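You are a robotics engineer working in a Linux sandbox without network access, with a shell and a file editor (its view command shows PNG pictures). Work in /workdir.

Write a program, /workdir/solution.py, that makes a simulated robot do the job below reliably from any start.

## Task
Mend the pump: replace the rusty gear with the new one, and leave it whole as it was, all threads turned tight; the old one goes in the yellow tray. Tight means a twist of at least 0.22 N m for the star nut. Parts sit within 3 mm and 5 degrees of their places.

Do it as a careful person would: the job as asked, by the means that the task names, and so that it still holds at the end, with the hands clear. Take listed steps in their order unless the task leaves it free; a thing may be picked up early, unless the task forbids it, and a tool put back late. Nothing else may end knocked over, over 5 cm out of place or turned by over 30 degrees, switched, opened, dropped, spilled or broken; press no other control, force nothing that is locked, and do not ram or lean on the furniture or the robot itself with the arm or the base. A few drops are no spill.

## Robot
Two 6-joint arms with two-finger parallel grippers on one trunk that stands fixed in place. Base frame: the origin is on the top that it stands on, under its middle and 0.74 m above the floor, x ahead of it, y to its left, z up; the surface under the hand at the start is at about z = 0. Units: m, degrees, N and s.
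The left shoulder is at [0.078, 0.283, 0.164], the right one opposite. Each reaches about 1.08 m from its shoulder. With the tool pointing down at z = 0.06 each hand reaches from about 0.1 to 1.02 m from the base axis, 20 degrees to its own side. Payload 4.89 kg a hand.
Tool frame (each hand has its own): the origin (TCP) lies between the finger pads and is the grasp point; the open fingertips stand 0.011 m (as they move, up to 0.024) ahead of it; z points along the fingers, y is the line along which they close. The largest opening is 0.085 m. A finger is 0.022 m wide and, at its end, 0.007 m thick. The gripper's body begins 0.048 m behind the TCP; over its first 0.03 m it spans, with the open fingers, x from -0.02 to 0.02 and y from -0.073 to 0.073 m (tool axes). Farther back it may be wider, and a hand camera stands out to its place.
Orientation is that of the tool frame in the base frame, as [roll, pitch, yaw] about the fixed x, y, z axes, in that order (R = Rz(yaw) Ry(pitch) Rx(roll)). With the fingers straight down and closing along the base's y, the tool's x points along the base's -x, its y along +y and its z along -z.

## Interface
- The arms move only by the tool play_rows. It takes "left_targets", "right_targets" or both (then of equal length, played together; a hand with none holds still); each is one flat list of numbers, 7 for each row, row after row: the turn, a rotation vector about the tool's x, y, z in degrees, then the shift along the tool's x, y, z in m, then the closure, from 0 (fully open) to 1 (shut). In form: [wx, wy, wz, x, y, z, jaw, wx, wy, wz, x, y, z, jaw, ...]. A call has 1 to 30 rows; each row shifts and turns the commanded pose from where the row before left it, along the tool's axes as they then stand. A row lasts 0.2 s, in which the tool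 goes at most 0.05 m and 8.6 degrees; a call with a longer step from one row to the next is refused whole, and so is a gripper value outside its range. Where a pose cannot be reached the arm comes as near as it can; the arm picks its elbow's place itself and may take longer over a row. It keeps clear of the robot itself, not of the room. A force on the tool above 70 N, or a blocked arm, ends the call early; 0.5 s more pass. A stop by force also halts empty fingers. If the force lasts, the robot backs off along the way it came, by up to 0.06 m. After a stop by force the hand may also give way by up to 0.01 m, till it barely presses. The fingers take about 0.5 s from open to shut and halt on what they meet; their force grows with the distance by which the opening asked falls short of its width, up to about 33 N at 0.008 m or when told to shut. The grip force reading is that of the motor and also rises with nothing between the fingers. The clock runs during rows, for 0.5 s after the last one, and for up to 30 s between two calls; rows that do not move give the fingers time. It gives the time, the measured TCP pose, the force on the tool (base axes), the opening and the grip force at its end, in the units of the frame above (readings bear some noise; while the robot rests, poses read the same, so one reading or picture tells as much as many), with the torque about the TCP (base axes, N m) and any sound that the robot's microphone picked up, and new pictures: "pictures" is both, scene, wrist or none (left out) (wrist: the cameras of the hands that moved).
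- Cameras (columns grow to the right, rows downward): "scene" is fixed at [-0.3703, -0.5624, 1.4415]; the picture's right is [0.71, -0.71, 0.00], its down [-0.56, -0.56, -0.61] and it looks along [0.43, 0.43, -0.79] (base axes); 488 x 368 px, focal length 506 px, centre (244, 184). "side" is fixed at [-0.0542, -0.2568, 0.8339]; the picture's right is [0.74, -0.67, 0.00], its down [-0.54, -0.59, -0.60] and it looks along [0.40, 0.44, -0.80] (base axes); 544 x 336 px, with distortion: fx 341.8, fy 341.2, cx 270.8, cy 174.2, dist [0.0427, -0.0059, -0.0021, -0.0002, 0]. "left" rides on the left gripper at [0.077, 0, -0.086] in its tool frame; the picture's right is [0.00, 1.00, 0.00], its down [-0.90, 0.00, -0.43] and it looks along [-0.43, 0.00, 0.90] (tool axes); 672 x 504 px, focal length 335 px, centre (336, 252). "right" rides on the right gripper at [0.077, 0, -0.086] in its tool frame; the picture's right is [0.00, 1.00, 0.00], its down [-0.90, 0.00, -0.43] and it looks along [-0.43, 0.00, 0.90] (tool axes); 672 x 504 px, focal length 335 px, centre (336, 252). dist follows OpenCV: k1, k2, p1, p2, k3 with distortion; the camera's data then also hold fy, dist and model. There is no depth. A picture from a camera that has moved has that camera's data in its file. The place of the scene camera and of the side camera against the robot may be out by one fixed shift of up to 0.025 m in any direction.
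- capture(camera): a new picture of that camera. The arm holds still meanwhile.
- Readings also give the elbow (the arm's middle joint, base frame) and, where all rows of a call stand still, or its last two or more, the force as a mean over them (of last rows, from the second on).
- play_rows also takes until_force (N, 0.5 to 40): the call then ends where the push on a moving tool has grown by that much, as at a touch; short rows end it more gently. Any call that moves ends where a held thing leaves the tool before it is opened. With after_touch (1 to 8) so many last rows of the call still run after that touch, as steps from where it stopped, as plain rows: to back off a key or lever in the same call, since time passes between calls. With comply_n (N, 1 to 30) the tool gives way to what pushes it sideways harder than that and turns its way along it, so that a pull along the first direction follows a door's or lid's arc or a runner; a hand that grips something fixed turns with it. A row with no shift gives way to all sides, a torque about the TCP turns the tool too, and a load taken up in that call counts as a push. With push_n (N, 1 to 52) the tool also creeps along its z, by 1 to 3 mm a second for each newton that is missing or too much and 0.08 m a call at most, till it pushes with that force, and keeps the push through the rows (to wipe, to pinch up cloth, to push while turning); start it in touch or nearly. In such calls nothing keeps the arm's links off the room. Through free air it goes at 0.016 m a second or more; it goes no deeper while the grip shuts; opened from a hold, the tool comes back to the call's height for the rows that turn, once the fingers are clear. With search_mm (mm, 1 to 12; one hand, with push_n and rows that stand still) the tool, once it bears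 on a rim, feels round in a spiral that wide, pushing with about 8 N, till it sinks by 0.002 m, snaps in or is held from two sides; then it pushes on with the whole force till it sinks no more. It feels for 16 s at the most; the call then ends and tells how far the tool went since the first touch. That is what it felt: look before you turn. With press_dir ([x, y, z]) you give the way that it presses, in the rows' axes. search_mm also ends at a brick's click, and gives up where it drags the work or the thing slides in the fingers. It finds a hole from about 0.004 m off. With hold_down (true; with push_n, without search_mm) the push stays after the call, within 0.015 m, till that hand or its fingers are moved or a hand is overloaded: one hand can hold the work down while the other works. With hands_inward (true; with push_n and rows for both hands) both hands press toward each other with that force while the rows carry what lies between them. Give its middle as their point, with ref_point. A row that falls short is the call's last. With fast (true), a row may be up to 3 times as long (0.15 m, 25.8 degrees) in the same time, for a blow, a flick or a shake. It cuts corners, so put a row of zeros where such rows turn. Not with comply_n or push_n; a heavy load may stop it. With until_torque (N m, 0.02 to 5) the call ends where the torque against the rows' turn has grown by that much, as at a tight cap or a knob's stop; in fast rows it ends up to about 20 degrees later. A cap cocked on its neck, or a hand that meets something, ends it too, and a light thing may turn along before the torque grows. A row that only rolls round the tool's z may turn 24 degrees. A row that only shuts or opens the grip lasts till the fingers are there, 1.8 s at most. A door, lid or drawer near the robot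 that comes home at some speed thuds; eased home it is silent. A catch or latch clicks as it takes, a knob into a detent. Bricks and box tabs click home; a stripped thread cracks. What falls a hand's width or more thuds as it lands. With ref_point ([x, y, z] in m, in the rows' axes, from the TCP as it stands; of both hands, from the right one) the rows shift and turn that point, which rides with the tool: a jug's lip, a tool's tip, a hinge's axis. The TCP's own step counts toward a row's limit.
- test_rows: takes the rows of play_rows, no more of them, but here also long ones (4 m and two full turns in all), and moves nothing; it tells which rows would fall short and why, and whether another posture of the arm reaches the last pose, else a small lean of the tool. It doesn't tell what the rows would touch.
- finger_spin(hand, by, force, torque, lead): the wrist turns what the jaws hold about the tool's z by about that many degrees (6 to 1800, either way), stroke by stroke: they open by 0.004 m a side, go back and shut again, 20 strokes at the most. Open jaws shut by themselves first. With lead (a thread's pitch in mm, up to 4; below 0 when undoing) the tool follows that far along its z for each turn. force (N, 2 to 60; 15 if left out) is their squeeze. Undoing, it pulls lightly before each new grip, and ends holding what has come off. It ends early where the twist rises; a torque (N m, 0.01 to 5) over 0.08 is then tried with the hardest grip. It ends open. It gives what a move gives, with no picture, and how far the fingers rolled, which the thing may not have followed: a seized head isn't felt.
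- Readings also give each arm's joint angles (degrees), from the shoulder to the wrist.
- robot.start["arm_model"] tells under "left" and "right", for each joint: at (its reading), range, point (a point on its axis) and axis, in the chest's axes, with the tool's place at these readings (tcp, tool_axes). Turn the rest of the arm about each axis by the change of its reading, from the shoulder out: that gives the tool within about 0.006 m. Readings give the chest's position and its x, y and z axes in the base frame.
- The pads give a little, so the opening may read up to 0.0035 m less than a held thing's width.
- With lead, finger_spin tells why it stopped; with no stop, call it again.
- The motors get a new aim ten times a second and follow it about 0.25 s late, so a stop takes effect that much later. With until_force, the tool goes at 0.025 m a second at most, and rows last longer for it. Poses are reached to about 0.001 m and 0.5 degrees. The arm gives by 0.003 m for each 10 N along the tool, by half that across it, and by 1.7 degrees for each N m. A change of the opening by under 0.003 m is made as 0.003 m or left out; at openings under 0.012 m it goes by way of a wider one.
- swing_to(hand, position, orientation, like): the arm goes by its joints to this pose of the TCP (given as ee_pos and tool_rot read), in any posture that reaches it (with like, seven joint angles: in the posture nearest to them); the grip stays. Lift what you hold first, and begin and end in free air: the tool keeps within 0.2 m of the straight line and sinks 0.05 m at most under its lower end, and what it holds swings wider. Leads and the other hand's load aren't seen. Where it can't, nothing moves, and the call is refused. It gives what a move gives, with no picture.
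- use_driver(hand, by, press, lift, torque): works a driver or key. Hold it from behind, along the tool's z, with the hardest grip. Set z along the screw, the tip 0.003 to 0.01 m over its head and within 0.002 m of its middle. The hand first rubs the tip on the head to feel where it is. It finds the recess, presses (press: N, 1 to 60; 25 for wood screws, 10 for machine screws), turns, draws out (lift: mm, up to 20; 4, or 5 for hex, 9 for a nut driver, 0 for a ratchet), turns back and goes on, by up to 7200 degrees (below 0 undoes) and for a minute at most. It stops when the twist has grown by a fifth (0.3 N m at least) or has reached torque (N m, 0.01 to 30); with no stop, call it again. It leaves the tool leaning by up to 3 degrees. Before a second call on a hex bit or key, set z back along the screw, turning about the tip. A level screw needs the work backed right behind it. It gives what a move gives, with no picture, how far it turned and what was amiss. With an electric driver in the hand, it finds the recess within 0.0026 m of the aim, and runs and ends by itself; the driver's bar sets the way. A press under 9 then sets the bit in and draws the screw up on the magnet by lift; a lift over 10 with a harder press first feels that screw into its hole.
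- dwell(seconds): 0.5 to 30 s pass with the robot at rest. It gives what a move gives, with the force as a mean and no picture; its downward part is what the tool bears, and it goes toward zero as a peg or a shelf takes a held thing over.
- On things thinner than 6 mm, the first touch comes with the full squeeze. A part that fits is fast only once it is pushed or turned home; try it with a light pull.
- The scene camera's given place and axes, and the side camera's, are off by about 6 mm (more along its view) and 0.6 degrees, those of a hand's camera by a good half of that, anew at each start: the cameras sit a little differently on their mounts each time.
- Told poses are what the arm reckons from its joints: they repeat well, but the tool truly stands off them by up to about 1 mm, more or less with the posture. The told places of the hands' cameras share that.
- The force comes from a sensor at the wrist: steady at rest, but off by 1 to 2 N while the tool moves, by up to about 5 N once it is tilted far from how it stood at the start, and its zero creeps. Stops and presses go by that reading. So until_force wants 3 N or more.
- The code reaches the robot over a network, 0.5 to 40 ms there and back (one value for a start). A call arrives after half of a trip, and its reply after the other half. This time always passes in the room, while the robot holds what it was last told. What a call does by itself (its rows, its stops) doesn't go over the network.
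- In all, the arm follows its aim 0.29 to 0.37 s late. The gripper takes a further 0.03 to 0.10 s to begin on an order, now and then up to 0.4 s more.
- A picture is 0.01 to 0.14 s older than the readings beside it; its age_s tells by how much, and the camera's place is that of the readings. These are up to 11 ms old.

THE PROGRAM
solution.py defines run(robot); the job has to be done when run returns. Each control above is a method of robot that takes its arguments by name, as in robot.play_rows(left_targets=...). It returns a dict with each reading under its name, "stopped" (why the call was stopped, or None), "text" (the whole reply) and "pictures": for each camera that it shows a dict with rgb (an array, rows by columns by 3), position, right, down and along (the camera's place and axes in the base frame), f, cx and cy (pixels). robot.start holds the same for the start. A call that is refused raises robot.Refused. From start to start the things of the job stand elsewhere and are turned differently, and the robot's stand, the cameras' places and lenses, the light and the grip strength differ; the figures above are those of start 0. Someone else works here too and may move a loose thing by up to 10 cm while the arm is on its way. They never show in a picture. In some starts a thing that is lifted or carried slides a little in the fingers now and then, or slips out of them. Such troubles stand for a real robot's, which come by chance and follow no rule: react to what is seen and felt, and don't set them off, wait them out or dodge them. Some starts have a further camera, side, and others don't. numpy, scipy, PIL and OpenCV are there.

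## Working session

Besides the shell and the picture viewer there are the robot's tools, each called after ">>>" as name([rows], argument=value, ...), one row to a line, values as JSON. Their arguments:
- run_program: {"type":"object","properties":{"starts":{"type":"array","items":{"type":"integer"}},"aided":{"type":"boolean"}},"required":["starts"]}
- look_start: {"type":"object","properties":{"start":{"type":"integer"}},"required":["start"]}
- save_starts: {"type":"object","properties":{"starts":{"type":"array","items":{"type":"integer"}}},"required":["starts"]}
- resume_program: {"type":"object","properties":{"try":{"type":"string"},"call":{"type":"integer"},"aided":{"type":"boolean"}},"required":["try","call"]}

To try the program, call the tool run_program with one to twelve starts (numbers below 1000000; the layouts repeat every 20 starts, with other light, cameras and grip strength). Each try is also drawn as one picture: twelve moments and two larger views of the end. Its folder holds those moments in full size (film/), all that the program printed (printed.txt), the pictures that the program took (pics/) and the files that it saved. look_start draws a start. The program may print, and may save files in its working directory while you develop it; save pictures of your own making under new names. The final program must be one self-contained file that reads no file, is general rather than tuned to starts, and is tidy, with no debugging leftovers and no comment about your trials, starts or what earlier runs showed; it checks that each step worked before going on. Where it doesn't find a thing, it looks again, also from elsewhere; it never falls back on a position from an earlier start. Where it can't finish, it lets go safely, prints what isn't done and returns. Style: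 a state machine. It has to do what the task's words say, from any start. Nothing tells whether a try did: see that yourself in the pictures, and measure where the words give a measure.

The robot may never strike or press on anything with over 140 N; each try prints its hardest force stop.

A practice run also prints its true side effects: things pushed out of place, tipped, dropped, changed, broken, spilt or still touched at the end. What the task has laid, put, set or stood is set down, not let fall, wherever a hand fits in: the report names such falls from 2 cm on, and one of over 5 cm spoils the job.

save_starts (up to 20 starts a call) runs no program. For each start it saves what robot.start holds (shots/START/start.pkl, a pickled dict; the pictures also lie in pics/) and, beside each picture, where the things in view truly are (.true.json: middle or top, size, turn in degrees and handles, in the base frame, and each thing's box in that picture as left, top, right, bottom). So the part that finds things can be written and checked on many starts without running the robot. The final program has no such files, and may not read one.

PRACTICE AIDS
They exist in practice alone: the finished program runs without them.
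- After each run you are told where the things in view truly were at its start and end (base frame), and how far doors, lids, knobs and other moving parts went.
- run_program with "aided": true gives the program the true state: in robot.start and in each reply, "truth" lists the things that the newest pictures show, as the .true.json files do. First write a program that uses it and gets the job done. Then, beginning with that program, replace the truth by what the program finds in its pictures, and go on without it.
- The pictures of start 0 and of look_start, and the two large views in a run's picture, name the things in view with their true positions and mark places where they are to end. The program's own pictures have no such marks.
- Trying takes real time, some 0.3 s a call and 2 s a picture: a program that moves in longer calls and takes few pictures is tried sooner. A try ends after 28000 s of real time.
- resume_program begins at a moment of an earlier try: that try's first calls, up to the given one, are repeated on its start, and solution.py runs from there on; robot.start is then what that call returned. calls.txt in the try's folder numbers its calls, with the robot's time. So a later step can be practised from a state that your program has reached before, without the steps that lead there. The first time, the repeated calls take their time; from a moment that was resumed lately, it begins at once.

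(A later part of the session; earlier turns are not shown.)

```bash
cd /workdir; python3 -c "
import json,glob,pickle
for i in range(20):
    if i==15: continue
    d={}
    for f in glob.glob(f'shots/{i}/pics/*.true.json'):
        j=json.load(open(f))
        L=j if isinstance(j,list) else j.get('things',j)
        for t in L:
            d[(t['name'],str(t.get('middle',t.get('top'))))]=t
    s=pickle.load(open(f'shots/{i}/start.pkl','rb'))
    print('---',i,list(s['pictures']),s['left_ee_pos'],s['right_ee_pos'],s['chest position'])
    for k,t in sorted(d.items()):
        print('   ',{a:b for a,b in t.items() if a!='box'})
"
```

```text
--- 0 ['scene', 'right', 'left', 'side'] [0.4494, 0.3363, 0.364] [0.5587, -0.0508, 0.3133] [0.0, 0.0, 0.164]
    {'name': 'bearing plate', 'centre': [0.245, 0.1, 0.055], 'size': [0.13, 0.058, 0.01], 'yaw': -90.0, 'tilt': 0, 'foot_top_z': [0.05, 0.06]}
    {'name': 'drive gear', 'centre': [0.245, 0.118, 0.063], 'size': [0.041, 0.041, 0.066], 'yaw': -90.0, 'tilt': 0, 'foot_top_z': [0.03, 0.096]}
    {'name': 'leaflet', 'centre': [0.499, 0.195, 0.133], 'size': [0.42, 0.193, 0.265], 'yaw': -95.0, 'tilt': 0, 'foot_top_z': [0.0, 0.265]}
    {'name': 'new gear', 'centre': [0.128, 0.132, 0.02], 'size': [0.041, 0.041, 0.04], 'yaw': -24.0, 'tilt': 0, 'foot_top_z': [0.0, 0.04]}
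    {'name': 'pump cover', 'centre': [0.245, 0.1, 0.069], 'size': [0.13, 0.058, 0.018], 'yaw': -90.0, 'tilt': 0, 'foot_top_z': [0.06, 0.078]}
    {'name': 'repair tool box', 'centre': [0.59, -0.33, 0.062], 'size': [0.4, 0.208, 0.123], 'yaw': -90.0, 'tilt': 0, 'foot_top_z': [0.0, 0.123]}
    {'name': 'repair tool box lid', 'centre': [0.589, -0.33, 0.167], 'handles': [[0.483, -0.33, 0.131]], 'moves': 'turns', 'axis': [0.0, 1.0, 0.0], 'pivot': [0.696, -0.33, 0.125], 'now': -0.0, 'shut_open': [0.0, 105.0]}
    {'name': 'star nut', 'centre': [0.245, 0.049, 0.089], 'size': [0.041, 0.036, 0.022], 'yaw': -90.0, 'tilt': 0, 'foot_top_z': [0.078, 0.1]}
    {'name': 'worn parts tray', 'centre': [0.272, -0.151, 0.013], 'size': [0.16, 0.12, 0.025], 'yaw': 163.0, 'tilt': 0, 'foot_top_z': [0.0, 0.025]}
--- 1 ['scene', 'right', 'left', 'side'] [0.4058, 0.4642, 0.3268] [0.3879, 0.0006, 0.3578] [0.0, -0.0001, 0.1639]
    {'name': 'bearing plate', 'centre': [0.145, 0.15, 0.055], 'size': [0.13, 0.058, 0.01], 'yaw': -90.0, 'tilt': 0, 'foot_top_z': [0.05, 0.06]}
    {'name': 'drive gear', 'centre': [0.145, 0.168, 0.063], 'size': [0.041, 0.041, 0.066], 'yaw': -90.0, 'tilt': 0, 'foot_top_z': [0.03, 0.096]}
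    {'name': 'leaflet', 'centre': [0.388, 0.226, 0.133], 'size': [0.42, 0.193, 0.265], 'yaw': -91.0, 'tilt': 0, 'foot_top_z': [0.0, 0.265]}
    {'name': 'new gear', 'centre': [0.175, -0.064, 0.02], 'size': [0.041, 0.041, 0.04], 'yaw': 48.0, 'tilt': 0, 'foot_top_z': [0.0, 0.04]}
    {'name': 'pump cover', 'centre': [0.145, 0.15, 0.069], 'size': [0.13, 0.058, 0.018], 'yaw': -90.0, 'tilt': 0, 'foot_top_z': [0.06, 0.078]}
    {'name': 'repair tool box', 'centre': [0.49, -0.28, 0.062], 'size': [0.4, 0.208, 0.123], 'yaw': -90.0, 'tilt': 0, 'foot_top_z': [0.0, 0.123]}
    {'name': 'repair tool box lid', 'centre': [0.489, -0.28, 0.167], 'handles': [[0.383, -0.28, 0.131]], 'moves': 'turns', 'axis': [0.0, 1.0, 0.0], 'pivot': [0.596, -0.28, 0.125], 'now': -0.0, 'shut_open': [0.0, 105.0]}
    {'name': 'star nut', 'centre': [0.145, 0.099, 0.089], 'size': [0.041, 0.036, 0.022], 'yaw': -90.0, 'tilt': 0, 'foot_top_z': [0.078, 0.1]}
    {'name': 'yellow tray', 'top': [0.165, -0.21, 0.004], 'size': [0.154, 0.114], 'yaw': -90.0}
--- 2 ['scene', 'right', 'left', 'side'] [0.4335, 0.5501, 0.3519] [0.561, -0.0117, 0.3056] [-0.0, -0.0, 0.164]
    {'name': 'bearing plate', 'centre': [0.195, 0.15, 0.055], 'size': [0.13, 0.058, 0.01], 'yaw': -90.0, 'tilt': 0, 'foot_top_z': [0.05, 0.06]}
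    {'name': 'drive gear', 'centre': [0.195, 0.168, 0.063], 'size': [0.041, 0.041, 0.066], 'yaw': -90.0, 'tilt': 0, 'foot_top_z': [0.03, 0.096]}
    {'name': 'leaflet', 'centre': [0.436, 0.271, 0.133], 'size': [0.42, 0.193, 0.265], 'yaw': -98.0, 'tilt': 0, 'foot_top_z': [0.0, 0.265]}
    {'name': 'new gear', 'centre': [0.05, 0.134, 0.02], 'size': [0.041, 0.041, 0.04], 'yaw': 25.0, 'tilt': 0, 'foot_top_z': [0.0, 0.04]}
    {'name': 'pump cover', 'centre': [0.195, 0.15, 0.069], 'size': [0.13, 0.058, 0.018], 'yaw': -90.0, 'tilt': 0, 'foot_top_z': [0.06, 0.078]}
    {'name': 'repair tool box', 'centre': [0.54, -0.28, 0.062], 'size': [0.4, 0.208, 0.123], 'yaw': -90.0, 'tilt': 0, 'foot_top_z': [0.0, 0.123]}
    {'name': 'repair tool box lid', 'centre': [0.539, -0.28, 0.167], 'handles': [[0.433, -0.28, 0.131]], 'moves': 'turns', 'axis': [0.0, 1.0, 0.0], 'pivot': [0.646, -0.28, 0.125], 'now': -0.0, 'shut_open': [0.0, 105.0]}
    {'name': 'star nut', 'centre': [0.195, 0.099, 0.089], 'size': [0.041, 0.036, 0.022], 'yaw': -90.0, 'tilt': 0, 'foot_top_z': [0.078, 0.1]}
    {'name': 'yellow tray', 'top': [0.215, -0.21, 0.004], 'size': [0.154, 0.114], 'yaw': -90.0}
--- 3 ['scene', 'right', 'left', 'side'] [0.4411, 0.431, 0.3075] [0.5129, -0.282, 0.3076] [-0.0002, 0.0002, 0.1639]
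    {'name': 'bearing plate', 'centre': [0.195, 0.15, 0.055], 'size': [0.13, 0.058, 0.01], 'yaw': -90.0, 'tilt': 0, 'foot_top_z': [0.05, 0.06]}
    {'name': 'drive gear', 'centre': [0.195, 0.168, 0.063], 'size': [0.041, 0.041, 0.066], 'yaw': -90.0, 'tilt': 0, 'foot_top_z': [0.03, 0.096]}
    {'name': 'leaflet', 'centre': [0.379, 0.161, 0.133], 'size': [0.42, 0.193, 0.265], 'yaw': -82.0, 'tilt': 0, 'foot_top_z': [0.0, 0.265]}
    {'name': 'new gear', 'centre': [0.059, 0.118, 0.02], 'size': [0.041, 0.041, 0.04], 'yaw': -6.0, 'tilt': 0, 'foot_top_z': [0.0, 0.04]}
    {'name': 'pump cover', 'centre': [0.195, 0.15, 0.069], 'size': [0.13, 0.058, 0.018], 'yaw': -90.0, 'tilt': 0, 'foot_top_z': [0.06, 0.078]}
    {'name': 'repair tool box', 'centre': [0.54, -0.28, 0.062], 'size': [0.4, 0.208, 0.123], 'yaw': -90.0, 'tilt': 0, 'foot_top_z': [0.0, 0.123]}
    {'name': 'repair tool box lid', 'centre': [0.539, -0.28, 0.167], 'handles': [[0.433, -0.28, 0.131]], 'moves': 'turns', 'axis': [0.0, 1.0, 0.0], 'pivot': [0.646, -0.28, 0.125], 'now': -0.0, 'shut_open': [0.0, 105.0]}
    {'name': 'star nut', 'centre': [0.195, 0.099, 0.089], 'size': [0.041, 0.036, 0.022], 'yaw': -90.0, 'tilt': 0, 'foot_top_z': [0.078, 0.1]}
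    {'name': 'worn parts tray', 'centre': [0.215, -0.21, 0.013], 'size': [0.16, 0.12, 0.025], 'yaw': -90.0, 'tilt': 0, 'foot_top_z': [0.0, 0.025]}
    {'name': 'yellow tray', 'top': [0.215, -0.21, 0.004], 'size': [0.154, 0.114], 'yaw': -90.0}
--- 4 ['scene', 'right', 'left', 'side'] [0.5839, 0.4684, 0.3651] [0.5501, -0.1091, 0.3353] [-0.0001, 0.0001, 0.164]
    {'name': 'bearing plate', 'centre': [0.245, 0.1, 0.055], 'size': [0.13, 0.058, 0.01], 'yaw': -90.0, 'tilt': 0, 'foot_top_z': [0.05, 0.06]}
    {'name': 'drive gear', 'centre': [0.245, 0.118, 0.063], 'size': [0.041, 0.041, 0.066], 'yaw': -90.0, 'tilt': 0, 'foot_top_z': [0.03, 0.096]}
    {'name': 'leaflet', 'centre': [0.525, 0.19, 0.133], 'size': [0.42, 0.193, 0.265], 'yaw': -92.0, 'tilt': 0, 'foot_top_z': [0.0, 0.265]}
    {'name': 'new gear', 'centre': [0.368, 0.074, 0.02], 'size': [0.041, 0.041, 0.04], 'yaw': -41.0, 'tilt': 0, 'foot_top_z': [0.0, 0.04]}
    {'name': 'pump cover', 'centre': [0.245, 0.1, 0.069], 'size': [0.13, 0.058, 0.018], 'yaw': -90.0, 'tilt': 0, 'foot_top_z': [0.06, 0.078]}
    {'name': 'repair tool box', 'centre': [0.59, -0.33, 0.062], 'size': [0.4, 0.208, 0.123], 'yaw': -90.0, 'tilt': 0, 'foot_top_z': [0.0, 0.123]}
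    {'name': 'repair tool box lid', 'centre': [0.589, -0.33, 0.167], 'handles': [[0.483, -0.33, 0.131]], 'moves': 'turns', 'axis': [0.0, 1.0, 0.0], 'pivot': [0.696, -0.33, 0.125], 'now': -0.0, 'shut_open': [0.0, 105.0]}
    {'name': 'star nut', 'centre': [0.245, 0.049, 0.089], 'size': [0.041, 0.036, 0.022], 'yaw': -90.0, 'tilt': 0, 'foot_top_z': [0.078, 0.1]}
    {'name': 'worn parts tray', 'centre': [0.301, -0.129, 0.013], 'size': [0.16, 0.12, 0.025], 'yaw': -82.0, 'tilt': 0, 'foot_top_z': [0.0, 0.025]}
    {'name': 'yellow tray', 'top': [0.301, -0.129, 0.004], 'size': [0.154, 0.114], 'yaw': -82.0}
--- 5 ['scene', 'right', 'left', 'side'] [0.5473, 0.3858, 0.3037] [0.4747, 0.0001, 0.2955] [0.0001, -0.0001, 0.1641]
    {'name': 'bearing plate', 'centre': [0.245, 0.1, 0.055], 'size': [0.13, 0.058, 0.01], 'yaw': -90.0, 'tilt': 0, 'foot_top_z': [0.05, 0.06]}
    {'name': 'drive gear', 'centre': [0.245, 0.118, 0.063], 'size': [0.041, 0.041, 0.066], 'yaw': -90.0, 'tilt': 0, 'foot_top_z': [0.03, 0.096]}
    {'name': 'leaflet', 'centre': [0.535, 0.106, 0.133], 'size': [0.42, 0.193, 0.265], 'yaw': -97.0, 'tilt': 0, 'foot_top_z': [0.0, 0.265]}
    {'name': 'new gear', 'centre': [0.324, 0.175, 0.02], 'size': [0.041, 0.041, 0.04], 'yaw': -46.0, 'tilt': 0, 'foot_top_z': [0.0, 0.04]}
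    {'name': 'pump cover', 'centre': [0.245, 0.1, 0.069], 'size': [0.13, 0.058, 0.018], 'yaw': -90.0, 'tilt': 0, 'foot_top_z': [0.06, 0.078]}
    {'name': 'repair tool box', 'centre': [0.59, -0.33, 0.062], 'size': [0.4, 0.208, 0.123], 'yaw': -90.0, 'tilt': 0, 'foot_top_z': [0.0, 0.123]}
    {'name': 'repair tool box lid', 'centre': [0.589, -0.33, 0.167], 'handles': [[0.483, -0.33, 0.131]], 'moves': 'turns', 'axis': [0.0, 1.0, 0.0], 'pivot': [0.696, -0.33, 0.125], 'now': -0.0, 'shut_open': [0.0, 105.0]}
    {'name': 'star nut', 'centre': [0.245, 0.049, 0.089], 'size': [0.041, 0.036, 0.022], 'yaw': -90.0, 'tilt': 0, 'foot_top_z': [0.078, 0.1]}
    {'name': 'worn parts tray', 'centre': [0.24, -0.089, 0.013], 'size': [0.16, 0.12, 0.025], 'yaw': -53.0, 'tilt': 0, 'foot_top_z': [0.0, 0.025]}
--- 6 ['scene', 'right', 'left', 'side'] [0.65, 0.4568, 0.3161] [0.5952, -0.1319, 0.2839] [0.0001, 0.0, 0.1641]
    {'name': 'bearing plate', 'centre': [0.295, 0.1, 0.055], 'size': [0.13, 0.058, 0.01], 'yaw': -90.0, 'tilt': 0, 'foot_top_z': [0.05, 0.06]}
    {'name': 'drive gear', 'centre': [0.295, 0.118, 0.063], 'size': [0.041, 0.041, 0.066], 'yaw': -90.0, 'tilt': 0, 'foot_top_z': [0.03, 0.096]}
    {'name': 'leaflet', 'centre': [0.585, 0.107, 0.133], 'size': [0.42, 0.193, 0.265], 'yaw': -93.0, 'tilt': 0, 'foot_top_z': [0.0, 0.265]}
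    {'name': 'new gear', 'centre': [0.421, 0.122, 0.02], 'size': [0.041, 0.041, 0.04], 'yaw': -130.0, 'tilt': 0, 'foot_top_z': [0.0, 0.04]}
    {'name': 'pump cover', 'centre': [0.295, 0.1, 0.069], 'size': [0.13, 0.058, 0.018], 'yaw': -90.0, 'tilt': 0, 'foot_top_z': [0.06, 0.078]}
    {'name': 'repair tool box', 'centre': [0.64, -0.33, 0.062], 'size': [0.4, 0.208, 0.123], 'yaw': -90.0, 'tilt': 0, 'foot_top_z': [0.0, 0.123]}
    {'name': 'repair tool box lid', 'centre': [0.639, -0.33, 0.167], 'handles': [[0.533, -0.33, 0.131]], 'moves': 'turns', 'axis': [0.0, 1.0, 0.0], 'pivot': [0.746, -0.33, 0.125], 'now': -0.0, 'shut_open': [0.0, 105.0]}
    {'name': 'star nut', 'centre': [0.295, 0.049, 0.089], 'size': [0.041, 0.036, 0.022], 'yaw': -90.0, 'tilt': 0, 'foot_top_z': [0.078, 0.1]}
    {'name': 'worn parts tray', 'centre': [0.325, -0.129, 0.013], 'size': [0.16, 0.12, 0.025], 'yaw': -32.0, 'tilt': 0, 'foot_top_z': [0.0, 0.025]}
    {'name': 'yellow tray', 'top': [0.325, -0.129, 0.004], 'size': [0.154, 0.114], 'yaw': -32.0}
--- 7 ['scene', 'right', 'left', 'side'] [0.501, 0.3627, 0.3534] [0.5534, -0.0895, 0.3092] [0.0, 0.0001, 0.164]
    {'name': 'bearing plate', 'centre': [0.145, 0.1, 0.055], 'size': [0.13, 0.058, 0.01], 'yaw': -90.0, 'tilt': 0, 'foot_top_z': [0.05, 0.06]}
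    {'name': 'drive gear', 'centre': [0.145, 0.118, 0.063], 'size': [0.041, 0.041, 0.066], 'yaw': -90.0, 'tilt': 0, 'foot_top_z': [0.03, 0.096]}
    {'name': 'leaflet', 'centre': [0.436, 0.135, 0.133], 'size': [0.42, 0.193, 0.265], 'yaw': -86.0, 'tilt': 0, 'foot_top_z': [0.0, 0.265]}
    {'name': 'new gear', 'centre': [0.237, 0.123, 0.02], 'size': [0.041, 0.041, 0.04], 'yaw': -62.0, 'tilt': 0, 'foot_top_z': [0.0, 0.04]}
    {'name': 'pump cover', 'centre': [0.145, 0.1, 0.069], 'size': [0.13, 0.058, 0.018], 'yaw': -90.0, 'tilt': 0, 'foot_top_z': [0.06, 0.078]}
    {'name': 'repair tool box', 'centre': [0.49, -0.33, 0.062], 'size': [0.4, 0.208, 0.123], 'yaw': -90.0, 'tilt': 0, 'foot_top_z': [0.0, 0.123]}
    {'name': 'repair tool box lid', 'centre': [0.489, -0.33, 0.167], 'handles': [[0.383, -0.33, 0.131]], 'moves': 'turns', 'axis': [0.0, 1.0, 0.0], 'pivot': [0.596, -0.33, 0.125], 'now': -0.0, 'shut_open': [0.0, 105.0]}
    {'name': 'star nut', 'centre': [0.145, 0.049, 0.089], 'size': [0.041, 0.036, 0.022], 'yaw': -90.0, 'tilt': 0, 'foot_top_z': [0.078, 0.1]}
    {'name': 'yellow tray', 'top': [0.165, -0.26, 0.004], 'size': [0.154, 0.114], 'yaw': -90.0}
--- 8 ['scene', 'right', 'left', 'side'] [0.4881, 0.5165, 0.3084] [0.5578, -0.0672, 0.3257] [0.0, -0.0001, 0.164]
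    {'name': 'bearing plate', 'centre': [0.295, 0.15, 0.055], 'size': [0.13, 0.058, 0.01], 'yaw': -90.0, 'tilt': 0, 'foot_top_z': [0.05, 0.06]}
    {'name': 'drive gear', 'centre': [0.295, 0.168, 0.063], 'size': [0.041, 0.041, 0.066], 'yaw': -90.0, 'tilt': 0, 'foot_top_z': [0.03, 0.096]}
    {'name': 'leaflet', 'centre': [0.506, 0.219, 0.133], 'size': [0.42, 0.193, 0.265], 'yaw': -110.0, 'tilt': 0, 'foot_top_z': [0.0, 0.265]}
    {'name': 'new gear', 'centre': [0.163, 0.058, 0.02], 'size': [0.041, 0.041, 0.04], 'yaw': -17.0, 'tilt': 0, 'foot_top_z': [0.0, 0.04]}
    {'name': 'pump cover', 'centre': [0.295, 0.15, 0.069], 'size': [0.13, 0.058, 0.018], 'yaw': -90.0, 'tilt': 0, 'foot_top_z': [0.06, 0.078]}
    {'name': 'repair tool box', 'centre': [0.64, -0.28, 0.062], 'size': [0.4, 0.208, 0.123], 'yaw': -90.0, 'tilt': 0, 'foot_top_z': [0.0, 0.123]}
    {'name': 'repair tool box lid', 'centre': [0.639, -0.28, 0.167], 'handles': [[0.533, -0.28, 0.131]], 'moves': 'turns', 'axis': [0.0, 1.0, 0.0], 'pivot': [0.746, -0.28, 0.125], 'now': -0.0, 'shut_open': [0.0, 105.0]}
    {'name': 'star nut', 'centre': [0.295, 0.099, 0.089], 'size': [0.041, 0.036, 0.022], 'yaw': -90.0, 'tilt': 0, 'foot_top_z': [0.078, 0.1]}
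    {'name': 'worn parts tray', 'centre': [0.315, -0.21, 0.013], 'size': [0.16, 0.12, 0.025], 'yaw': -90.0, 'tilt': 0, 'foot_top_z': [0.0, 0.025]}
    {'name': 'yellow tray', 'top': [0.315, -0.21, 0.004], 'size': [0.154, 0.114], 'yaw': -90.0}
--- 9 ['scene', 'right', 'left', 'side'] [0.4074, 0.5607, 0.3428] [0.4744, 0.0156, 0.2885] [-0.0, 0.0, 0.1639]
    {'name': 'bearing plate', 'centre': [0.195, 0.15, 0.055], 'size': [0.13, 0.058, 0.01], 'yaw': -90.0, 'tilt': 0, 'foot_top_z': [0.05, 0.06]}
    {'name': 'leaflet', 'centre': [0.444, 0.171, 0.133], 'size': [0.42, 0.193, 0.265], 'yaw': -86.0, 'tilt': 0, 'foot_top_z': [0.0, 0.265]}
    {'name': 'new gear', 'centre': [0.261, 0.291, 0.02], 'size': [0.041, 0.041, 0.04], 'yaw': -74.0, 'tilt': 0, 'foot_top_z': [0.0, 0.04]}
    {'name': 'pump cover', 'centre': [0.195, 0.15, 0.069], 'size': [0.13, 0.058, 0.018], 'yaw': -90.0, 'tilt': 0, 'foot_top_z': [0.06, 0.078]}
    {'name': 'repair tool box', 'centre': [0.54, -0.28, 0.062], 'size': [0.4, 0.208, 0.123], 'yaw': -90.0, 'tilt': 0, 'foot_top_z': [0.0, 0.123]}
    {'name': 'repair tool box lid', 'centre': [0.539, -0.28, 0.167], 'handles': [[0.433, -0.28, 0.131]], 'moves': 'turns', 'axis': [0.0, 1.0, 0.0], 'pivot': [0.646, -0.28, 0.125], 'now': -0.0, 'shut_open': [0.0, 105.0]}
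    {'name': 'star nut', 'centre': [0.195, 0.099, 0.089], 'size': [0.041, 0.036, 0.022], 'yaw': -90.0, 'tilt': 0, 'foot_top_z': [0.078, 0.1]}
    {'name': 'worn parts tray', 'centre': [0.215, -0.21, 0.013], 'size': [0.16, 0.12, 0.025], 'yaw': -90.0, 'tilt': 0, 'foot_top_z': [0.0, 0.025]}
    {'name': 'yellow tray', 'top': [0.215, -0.21, 0.004], 'size': [0.154, 0.114], 'yaw': -90.0}
--- 10 ['scene', 'right', 'left', 'side'] [0.5732, 0.2346, 0.3616] [0.5142, -0.2264, 0.3009] [0.0, 0.0002, 0.1642]
    {'name': 'bearing plate', 'centre': [0.195, 0.05, 0.055], 'size': [0.13, 0.058, 0.01], 'yaw': -90.0, 'tilt': 0, 'foot_top_z': [0.05, 0.06]}
    {'name': 'drive gear', 'centre': [0.195, 0.068, 0.063], 'size': [0.041, 0.041, 0.066], 'yaw': -90.0, 'tilt': 0, 'foot_top_z': [0.03, 0.096]}
    {'name': 'leaflet', 'centre': [0.457, 0.101, 0.133], 'size': [0.42, 0.193, 0.265], 'yaw': -89.0, 'tilt': 0, 'foot_top_z': [0.0, 0.265]}
    {'name': 'new gear', 'centre': [0.25, -0.141, 0.02], 'size': [0.041, 0.041, 0.04], 'yaw': -119.0, 'tilt': 0, 'foot_top_z': [0.0, 0.04]}
    {'name': 'pump cover', 'centre': [0.195, 0.05, 0.069], 'size': [0.13, 0.058, 0.018], 'yaw': -90.0, 'tilt': 0, 'foot_top_z': [0.06, 0.078]}
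    {'name': 'repair tool box', 'centre': [0.54, -0.38, 0.062], 'size': [0.4, 0.208, 0.123], 'yaw': -90.0, 'tilt': 0, 'foot_top_z': [0.0, 0.123]}
    {'name': 'repair tool box lid', 'centre': [0.539, -0.38, 0.167], 'handles': [[0.433, -0.38, 0.131]], 'moves': 'turns', 'axis': [0.0, 1.0, 0.0], 'pivot': [0.646, -0.38, 0.125], 'now': -0.0, 'shut_open': [0.0, 105.0]}
    {'name': 'star nut', 'centre': [0.195, -0.001, 0.089], 'size': [0.041, 0.036, 0.022], 'yaw': -90.0, 'tilt': 0, 'foot_top_z': [0.078, 0.1]}
    {'name': 'worn parts tray', 'centre': [0.215, -0.31, 0.013], 'size': [0.16, 0.12, 0.025], 'yaw': -90.0, 'tilt': 0, 'foot_top_z': [0.0, 0.025]}
    {'name': 'yellow tray', 'top': [0.215, -0.31, 0.004], 'size': [0.154, 0.114], 'yaw': -90.0}
--- 11 ['scene', 'right', 'left', 'side'] [0.3971, 0.5319, 0.3145] [0.3847, 0.0539, 0.3579] [-0.0001, -0.0001, 0.164]
    {'name': 'bearing plate', 'centre': [0.195, 0.15, 0.055], 'size': [0.13, 0.058, 0.01], 'yaw': -90.0, 'tilt': 0, 'foot_top_z': [0.05, 0.06]}
    {'name': 'drive gear', 'centre': [0.195, 0.168, 0.063], 'size': [0.041, 0.041, 0.066], 'yaw': -90.0, 'tilt': 0, 'foot_top_z': [0.03, 0.096]}
    {'name': 'leaflet', 'centre': [0.455, 0.206, 0.133], 'size': [0.42, 0.193, 0.265], 'yaw': -100.0, 'tilt': 0, 'foot_top_z': [0.0, 0.265]}
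    {'name': 'new gear', 'centre': [0.269, 0.005, 0.02], 'size': [0.041, 0.041, 0.04], 'yaw': -179.0, 'tilt': 0, 'foot_top_z': [0.0, 0.04]}
    {'name': 'pump cover', 'centre': [0.195, 0.15, 0.069], 'size': [0.13, 0.058, 0.018], 'yaw': -90.0, 'tilt': 0, 'foot_top_z': [0.06, 0.078]}
    {'name': 'repair tool box lid', 'centre': [0.539, -0.28, 0.167], 'handles': [[0.433, -0.28, 0.131]], 'moves': 'turns', 'axis': [0.0, 1.0, 0.0], 'pivot': [0.646, -0.28, 0.125], 'now': -0.0, 'shut_open': [0.0, 105.0]}
    {'name': 'star nut', 'centre': [0.195, 0.099, 0.089], 'size': [0.041, 0.036, 0.022], 'yaw': -90.0, 'tilt': 0, 'foot_top_z': [0.078, 0.1]}
    {'name': 'yellow tray', 'top': [0.215, -0.21, 0.004], 'size': [0.154, 0.114], 'yaw': -90.0}
--- 12 ['scene', 'right', 'left', 'side'] [0.4194, 0.4931, 0.3329] [0.4744, 0.0037, 0.327] [0.0, 0.0001, 0.164]
    {'name': 'bearing plate', 'centre': [0.195, 0.15, 0.055], 'size': [0.13, 0.058, 0.01], 'yaw': -90.0, 'tilt': 0, 'foot_top_z': [0.05, 0.06]}
    {'name': 'drive gear', 'centre': [0.195, 0.168, 0.063], 'size': [0.041, 0.041, 0.066], 'yaw': -90.0, 'tilt': 0, 'foot_top_z': [0.03, 0.096]}
    {'name': 'leaflet', 'centre': [0.455, 0.195, 0.133], 'size': [0.42, 0.193, 0.265], 'yaw': -98.0, 'tilt': 0, 'foot_top_z': [0.0, 0.265]}
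    {'name': 'new gear', 'centre': [0.272, 0.131, 0.02], 'size': [0.041, 0.041, 0.04], 'yaw': -124.0, 'tilt': 0, 'foot_top_z': [0.0, 0.04]}
    {'name': 'pump cover', 'centre': [0.195, 0.15, 0.069], 'size': [0.13, 0.058, 0.018], 'yaw': -90.0, 'tilt': 0, 'foot_top_z': [0.06, 0.078]}
    {'name': 'repair tool box', 'centre': [0.54, -0.28, 0.062], 'size': [0.4, 0.208, 0.123], 'yaw': -90.0, 'tilt': 0, 'foot_top_z': [0.0, 0.123]}
    {'name': 'repair tool box lid', 'centre': [0.539, -0.28, 0.167], 'handles': [[0.433, -0.28, 0.131]], 'moves': 'turns', 'axis': [0.0, 1.0, 0.0], 'pivot': [0.646, -0.28, 0.125], 'now': -0.0, 'shut_open': [0.0, 105.0]}
    {'name': 'star nut', 'centre': [0.195, 0.099, 0.089], 'size': [0.041, 0.036, 0.022], 'yaw': -90.0, 'tilt': 0, 'foot_top_z': [0.078, 0.1]}
    {'name': 'yellow tray', 'top': [0.215, -0.21, 0.004], 'size': [0.154, 0.114], 'yaw': -90.0}
--- 13 ['scene', 'right', 'left', 'side'] [0.4696, 0.307, 0.2773] [0.5493, -0.113, 0.2829] [0.0001, -0.0002, 0.164]
    {'name': 'bearing plate', 'centre': [0.245, 0.1, 0.055], 'size': [0.13, 0.058, 0.01], 'yaw': -90.0, 'tilt': 0, 'foot_top_z': [0.05, 0.06]}
    {'name': 'drive gear', 'centre': [0.245, 0.118, 0.063], 'size': [0.041, 0.041, 0.066], 'yaw': -90.0, 'tilt': 0, 'foot_top_z': [0.03, 0.096]}
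    {'name': 'leaflet', 'centre': [0.522, 0.175, 0.133], 'size': [0.42, 0.193, 0.265], 'yaw': -91.0, 'tilt': 0, 'foot_top_z': [0.0, 0.265]}
    {'name': 'new gear', 'centre': [0.144, 0.037, 0.02], 'size': [0.041, 0.041, 0.04], 'yaw': 105.0, 'tilt': 0, 'foot_top_z': [0.0, 0.04]}
    {'name': 'pump cover', 'centre': [0.245, 0.1, 0.069], 'size': [0.13, 0.058, 0.018], 'yaw': -90.0, 'tilt': 0, 'foot_top_z': [0.06, 0.078]}
    {'name': 'repair tool box', 'centre': [0.59, -0.33, 0.062], 'size': [0.4, 0.208, 0.123], 'yaw': -90.0, 'tilt': 0, 'foot_top_z': [0.0, 0.123]}
    {'name': 'repair tool box lid', 'centre': [0.589, -0.33, 0.167], 'handles': [[0.483, -0.33, 0.131]], 'moves': 'turns', 'axis': [0.0, 1.0, 0.0], 'pivot': [0.696, -0.33, 0.125], 'now': -0.0, 'shut_open': [0.0, 105.0]}
    {'name': 'star nut', 'centre': [0.245, 0.049, 0.089], 'size': [0.041, 0.036, 0.022], 'yaw': -90.0, 'tilt': 0, 'foot_top_z': [0.078, 0.1]}
    {'name': 'worn parts tray', 'centre': [0.265, -0.26, 0.013], 'size': [0.16, 0.12, 0.025], 'yaw': -90.0, 'tilt': 0, 'foot_top_z': [0.0, 0.025]}
    {'name': 'yellow tray', 'top': [0.265, -0.26, 0.004], 'size': [0.154, 0.114], 'yaw': -90.0}
--- 14 ['scene', 'right', 'left', 'side'] [0.5328, 0.384, 0.3118] [0.5561, -0.0714, 0.2951] [-0.0001, -0.0, 0.1641]
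    {'name': 'bearing plate', 'centre': [0.245, 0.1, 0.055], 'size': [0.13, 0.058, 0.01], 'yaw': -90.0, 'tilt': 0, 'foot_top_z': [0.05, 0.06]}
    {'name': 'drive gear', 'centre': [0.245, 0.118, 0.063], 'size': [0.041, 0.041, 0.066], 'yaw': -90.0, 'tilt': 0, 'foot_top_z': [0.03, 0.096]}
    {'name': 'leaflet', 'centre': [0.483, 0.118, 0.133], 'size': [0.42, 0.193, 0.265], 'yaw': -89.0, 'tilt': 0, 'foot_top_z': [0.0, 0.265]}
    {'name': 'new gear', 'centre': [0.093, -0.044, 0.02], 'size': [0.041, 0.041, 0.04], 'yaw': 167.0, 'tilt': 0, 'foot_top_z': [0.0, 0.04]}
    {'name': 'pump cover', 'centre': [0.245, 0.1, 0.069], 'size': [0.13, 0.058, 0.018], 'yaw': -90.0, 'tilt': 0, 'foot_top_z': [0.06, 0.078]}
    {'name': 'repair tool box', 'centre': [0.59, -0.33, 0.062], 'size': [0.4, 0.208, 0.123], 'yaw': -90.0, 'tilt': 0, 'foot_top_z': [0.0, 0.123]}
    {'name': 'repair tool box lid', 'centre': [0.589, -0.33, 0.167], 'handles': [[0.483, -0.33, 0.131]], 'moves': 'turns', 'axis': [0.0, 1.0, 0.0], 'pivot': [0.696, -0.33, 0.125], 'now': -0.0, 'shut_open': [0.0, 105.0]}
    {'name': 'star nut', 'centre': [0.245, 0.049, 0.089], 'size': [0.041, 0.036, 0.022], 'yaw': -90.0, 'tilt': 0, 'foot_top_z': [0.078, 0.1]}
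    {'name': 'worn parts tray', 'centre': [0.283, -0.158, 0.013], 'size': [0.16, 0.12, 0.025], 'yaw': 76.0, 'tilt': 0, 'foot_top_z': [0.0, 0.025]}
    {'name': 'yellow tray', 'top': [0.283, -0.158, 0.004], 'size': [0.154, 0.114], 'yaw': 76.0}
--- 16 ['scene', 'right', 'left', 'side'] [0.4501, 0.5455, 0.3679] [0.3872, 0.0301, 0.3454] [0.0, -0.0001, 0.1639]
    {'name': 'bearing plate', 'centre': [0.195, 0.15, 0.055], 'size': [0.13, 0.058, 0.01], 'yaw': -90.0, 'tilt': 0, 'foot_top_z': [0.05, 0.06]}
    {'name': 'drive gear', 'centre': [0.195, 0.168, 0.063], 'size': [0.041, 0.041, 0.066], 'yaw': -90.0, 'tilt': 0, 'foot_top_z': [0.03, 0.096]}
    {'name': 'leaflet', 'centre': [0.457, 0.265, 0.133], 'size': [0.42, 0.193, 0.265], 'yaw': -82.0, 'tilt': 0, 'foot_top_z': [0.0, 0.265]}
    {'name': 'new gear', 'centre': [0.265, -0.014, 0.02], 'size': [0.041, 0.041, 0.04], 'yaw': 123.0, 'tilt': 0, 'foot_top_z': [0.0, 0.04]}
    {'name': 'pump cover', 'centre': [0.195, 0.15, 0.069], 'size': [0.13, 0.058, 0.018], 'yaw': -90.0, 'tilt': 0, 'foot_top_z': [0.06, 0.078]}
    {'name': 'repair tool box lid', 'centre': [0.539, -0.28, 0.167], 'handles': [[0.433, -0.28, 0.131]], 'moves': 'turns', 'axis': [0.0, 1.0, 0.0], 'pivot': [0.646, -0.28, 0.125], 'now': -0.0, 'shut_open': [0.0, 105.0]}
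    {'name': 'star nut', 'centre': [0.195, 0.099, 0.089], 'size': [0.041, 0.036, 0.022], 'yaw': -90.0, 'tilt': 0, 'foot_top_z': [0.078, 0.1]}
    {'name': 'yellow tray', 'top': [0.215, -0.21, 0.004], 'size': [0.154, 0.114], 'yaw': -90.0}
--- 17 ['scene', 'right', 'left', 'side'] [0.3719, 0.5015, 0.2814] [0.3857, 0.0471, 0.3757] [-0.0, -0.0001, 0.1641]
    {'name': 'bearing plate', 'centre': [0.145, 0.15, 0.055], 'size': [0.13, 0.058, 0.01], 'yaw': -90.0, 'tilt': 0, 'foot_top_z': [0.05, 0.06]}
    {'name': 'drive gear', 'centre': [0.145, 0.168, 0.063], 'size': [0.041, 0.041, 0.066], 'yaw': -90.0, 'tilt': 0, 'foot_top_z': [0.03, 0.096]}
    {'name': 'leaflet', 'centre': [0.403, 0.238, 0.133], 'size': [0.42, 0.193, 0.265], 'yaw': -76.0, 'tilt': 0, 'foot_top_z': [0.0, 0.265]}
    {'name': 'new gear', 'centre': [-0.009, -0.097, 0.02], 'size': [0.041, 0.041, 0.04], 'yaw': -178.0, 'tilt': 0, 'foot_top_z': [0.0, 0.04]}
    {'name': 'pump cover', 'centre': [0.145, 0.15, 0.069], 'size': [0.13, 0.058, 0.018], 'yaw': -90.0, 'tilt': 0, 'foot_top_z': [0.06, 0.078]}
    {'name': 'repair tool box lid', 'centre': [0.489, -0.28, 0.167], 'handles': [[0.383, -0.28, 0.131]], 'moves': 'turns', 'axis': [0.0, 1.0, 0.0], 'pivot': [0.596, -0.28, 0.125], 'now': -0.0, 'shut_open': [0.0, 105.0]}
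    {'name': 'star nut', 'centre': [0.145, 0.099, 0.089], 'size': [0.041, 0.036, 0.022], 'yaw': -90.0, 'tilt': 0, 'foot_top_z': [0.078, 0.1]}
    {'name': 'yellow tray', 'top': [0.165, -0.21, 0.004], 'size': [0.154, 0.114], 'yaw': -90.0}
--- 18 ['scene', 'right', 'left', 'side'] [0.5338, 0.3509, 0.3602] [0.5494, -0.1151, 0.2982] [0.0, -0.0001, 0.1639]
    {'name': 'bearing plate', 'centre': [0.245, 0.1, 0.055], 'size': [0.13, 0.058, 0.01], 'yaw': -90.0, 'tilt': 0, 'foot_top_z': [0.05, 0.06]}
    {'name': 'drive gear', 'centre': [0.245, 0.118, 0.063], 'size': [0.041, 0.041, 0.066], 'yaw': -90.0, 'tilt': 0, 'foot_top_z': [0.03, 0.096]}
    {'name': 'leaflet', 'centre': [0.509, 0.238, 0.133], 'size': [0.42, 0.193, 0.265], 'yaw': -91.0, 'tilt': 0, 'foot_top_z': [0.0, 0.265]}
    {'name': 'new gear', 'centre': [0.21, 0.214, 0.02], 'size': [0.041, 0.041, 0.04], 'yaw': 141.0, 'tilt': 0, 'foot_top_z': [0.0, 0.04]}
    {'name': 'pump cover', 'centre': [0.245, 0.1, 0.069], 'size': [0.13, 0.058, 0.018], 'yaw': -90.0, 'tilt': 0, 'foot_top_z': [0.06, 0.078]}
    {'name': 'repair tool box', 'centre': [0.59, -0.33, 0.062], 'size': [0.4, 0.208, 0.123], 'yaw': -90.0, 'tilt': 0, 'foot_top_z': [0.0, 0.123]}
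    {'name': 'repair tool box lid', 'centre': [0.589, -0.33, 0.167], 'handles': [[0.483, -0.33, 0.131]], 'moves': 'turns', 'axis': [0.0, 1.0, 0.0], 'pivot': [0.696, -0.33, 0.125], 'now': -0.0, 'shut_open': [0.0, 105.0]}
    {'name': 'star nut', 'centre': [0.245, 0.049, 0.089], 'size': [0.041, 0.036, 0.022], 'yaw': -90.0, 'tilt': 0, 'foot_top_z': [0.078, 0.1]}
    {'name': 'worn parts tray', 'centre': [0.265, -0.26, 0.013], 'size': [0.16, 0.12, 0.025], 'yaw': -90.0, 'tilt': 0, 'foot_top_z': [0.0, 0.025]}
    {'name': 'yellow tray', 'top': [0.265, -0.26, 0.004], 'size': [0.154, 0.114], 'yaw': -90.0}
--- 19 ['scene', 'right', 'left', 'side'] [0.555, 0.4078, 0.3775] [0.5565, -0.0727, 0.2794] [-0.0, 0.0, 0.1641]
    {'name': 'bearing plate', 'centre': [0.245, 0.1, 0.055], 'size': [0.13, 0.058, 0.01], 'yaw': -90.0, 'tilt': 0, 'foot_top_z': [0.05, 0.06]}
    {'name': 'drive gear', 'centre': [0.245, 0.118, 0.063], 'size': [0.041, 0.041, 0.066], 'yaw': -90.0, 'tilt': 0, 'foot_top_z': [0.03, 0.096]}
    {'name': 'leaflet', 'centre': [0.43, 0.169, 0.133], 'size': [0.42, 0.193, 0.265], 'yaw': -82.0, 'tilt': 0, 'foot_top_z': [0.0, 0.265]}
    {'name': 'new gear', 'centre': [0.144, 0.004, 0.02], 'size': [0.041, 0.041, 0.04], 'yaw': -122.0, 'tilt': 0, 'foot_top_z': [0.0, 0.04]}
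    {'name': 'pump cover', 'centre': [0.245, 0.1, 0.069], 'size': [0.13, 0.058, 0.018], 'yaw': -90.0, 'tilt': 0, 'foot_top_z': [0.06, 0.078]}
    {'name': 'repair tool box', 'centre': [0.59, -0.33, 0.062], 'size': [0.4, 0.208, 0.123], 'yaw': -90.0, 'tilt': 0, 'foot_top_z': [0.0, 0.123]}
    {'name': 'repair tool box lid', 'centre': [0.589, -0.33, 0.167], 'handles': [[0.483, -0.33, 0.131]], 'moves': 'turns', 'axis': [0.0, 1.0, 0.0], 'pivot': [0.696, -0.33, 0.125], 'now': -0.0, 'shut_open': [0.0, 105.0]}
    {'name': 'star nut', 'centre': [0.245, 0.049, 0.089], 'size': [0.041, 0.036, 0.022], 'yaw': -90.0, 'tilt': 0, 'foot_top_z': [0.078, 0.1]}
    {'name': 'worn parts tray', 'centre': [0.265, -0.26, 0.013], 'size': [0.16, 0.12, 0.025], 'yaw': -90.0, 'tilt': 0, 'foot_top_z': [0.0, 0.025]}
    {'name': 'yellow tray', 'top': [0.265, -0.26, 0.004], 'size': [0.154, 0.114], 'yaw': -90.0}
```

```bash
cd /workdir; mkdir -p v; python3 -c "
from PIL import Image
import numpy as np
ids=[i for i in range(20) if i!=15]
for cam in ['scene','side']:
  for part in range(2):
    ims=[Image.open(f'shots/{i}/pics/000_{cam}.png').convert('RGB') for i in ids[part*10:part*10+10]]
    w=max(i.width for i in ims);h=max(i.height for i in ims)
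    M=Image.new('RGB',(w*4,h*3))
    for k,im in enumerate(ims): M.paste(im,((k%4)*w,(k//4)*h))
    M.save(f'v/m_{cam}{part}.png'); print(M.size,[i.size for i in ims])
"
```

```text
(1952, 1104) [(488, 368), (488, 368), (488, 368), (488, 368), (488, 368), (488, 368), (488, 368), (488, 368), (488, 368), (488, 368)]
(1952, 1104) [(488, 368), (488, 368), (488, 368), (488, 368), (488, 368), (488, 368), (488, 368), (488, 368), (488, 368)]
(2176, 1008) [(544, 336), (544, 336), (544, 336), (544, 336), (544, 336), (544, 336), (544, 336), (544, 336), (544, 336), (544, 336)]
(2176, 1008) [(544, 336), (544, 336), (544, 336), (544, 336), (544, 336), (544, 336), (544, 336), (544, 336), (544, 336)]
```

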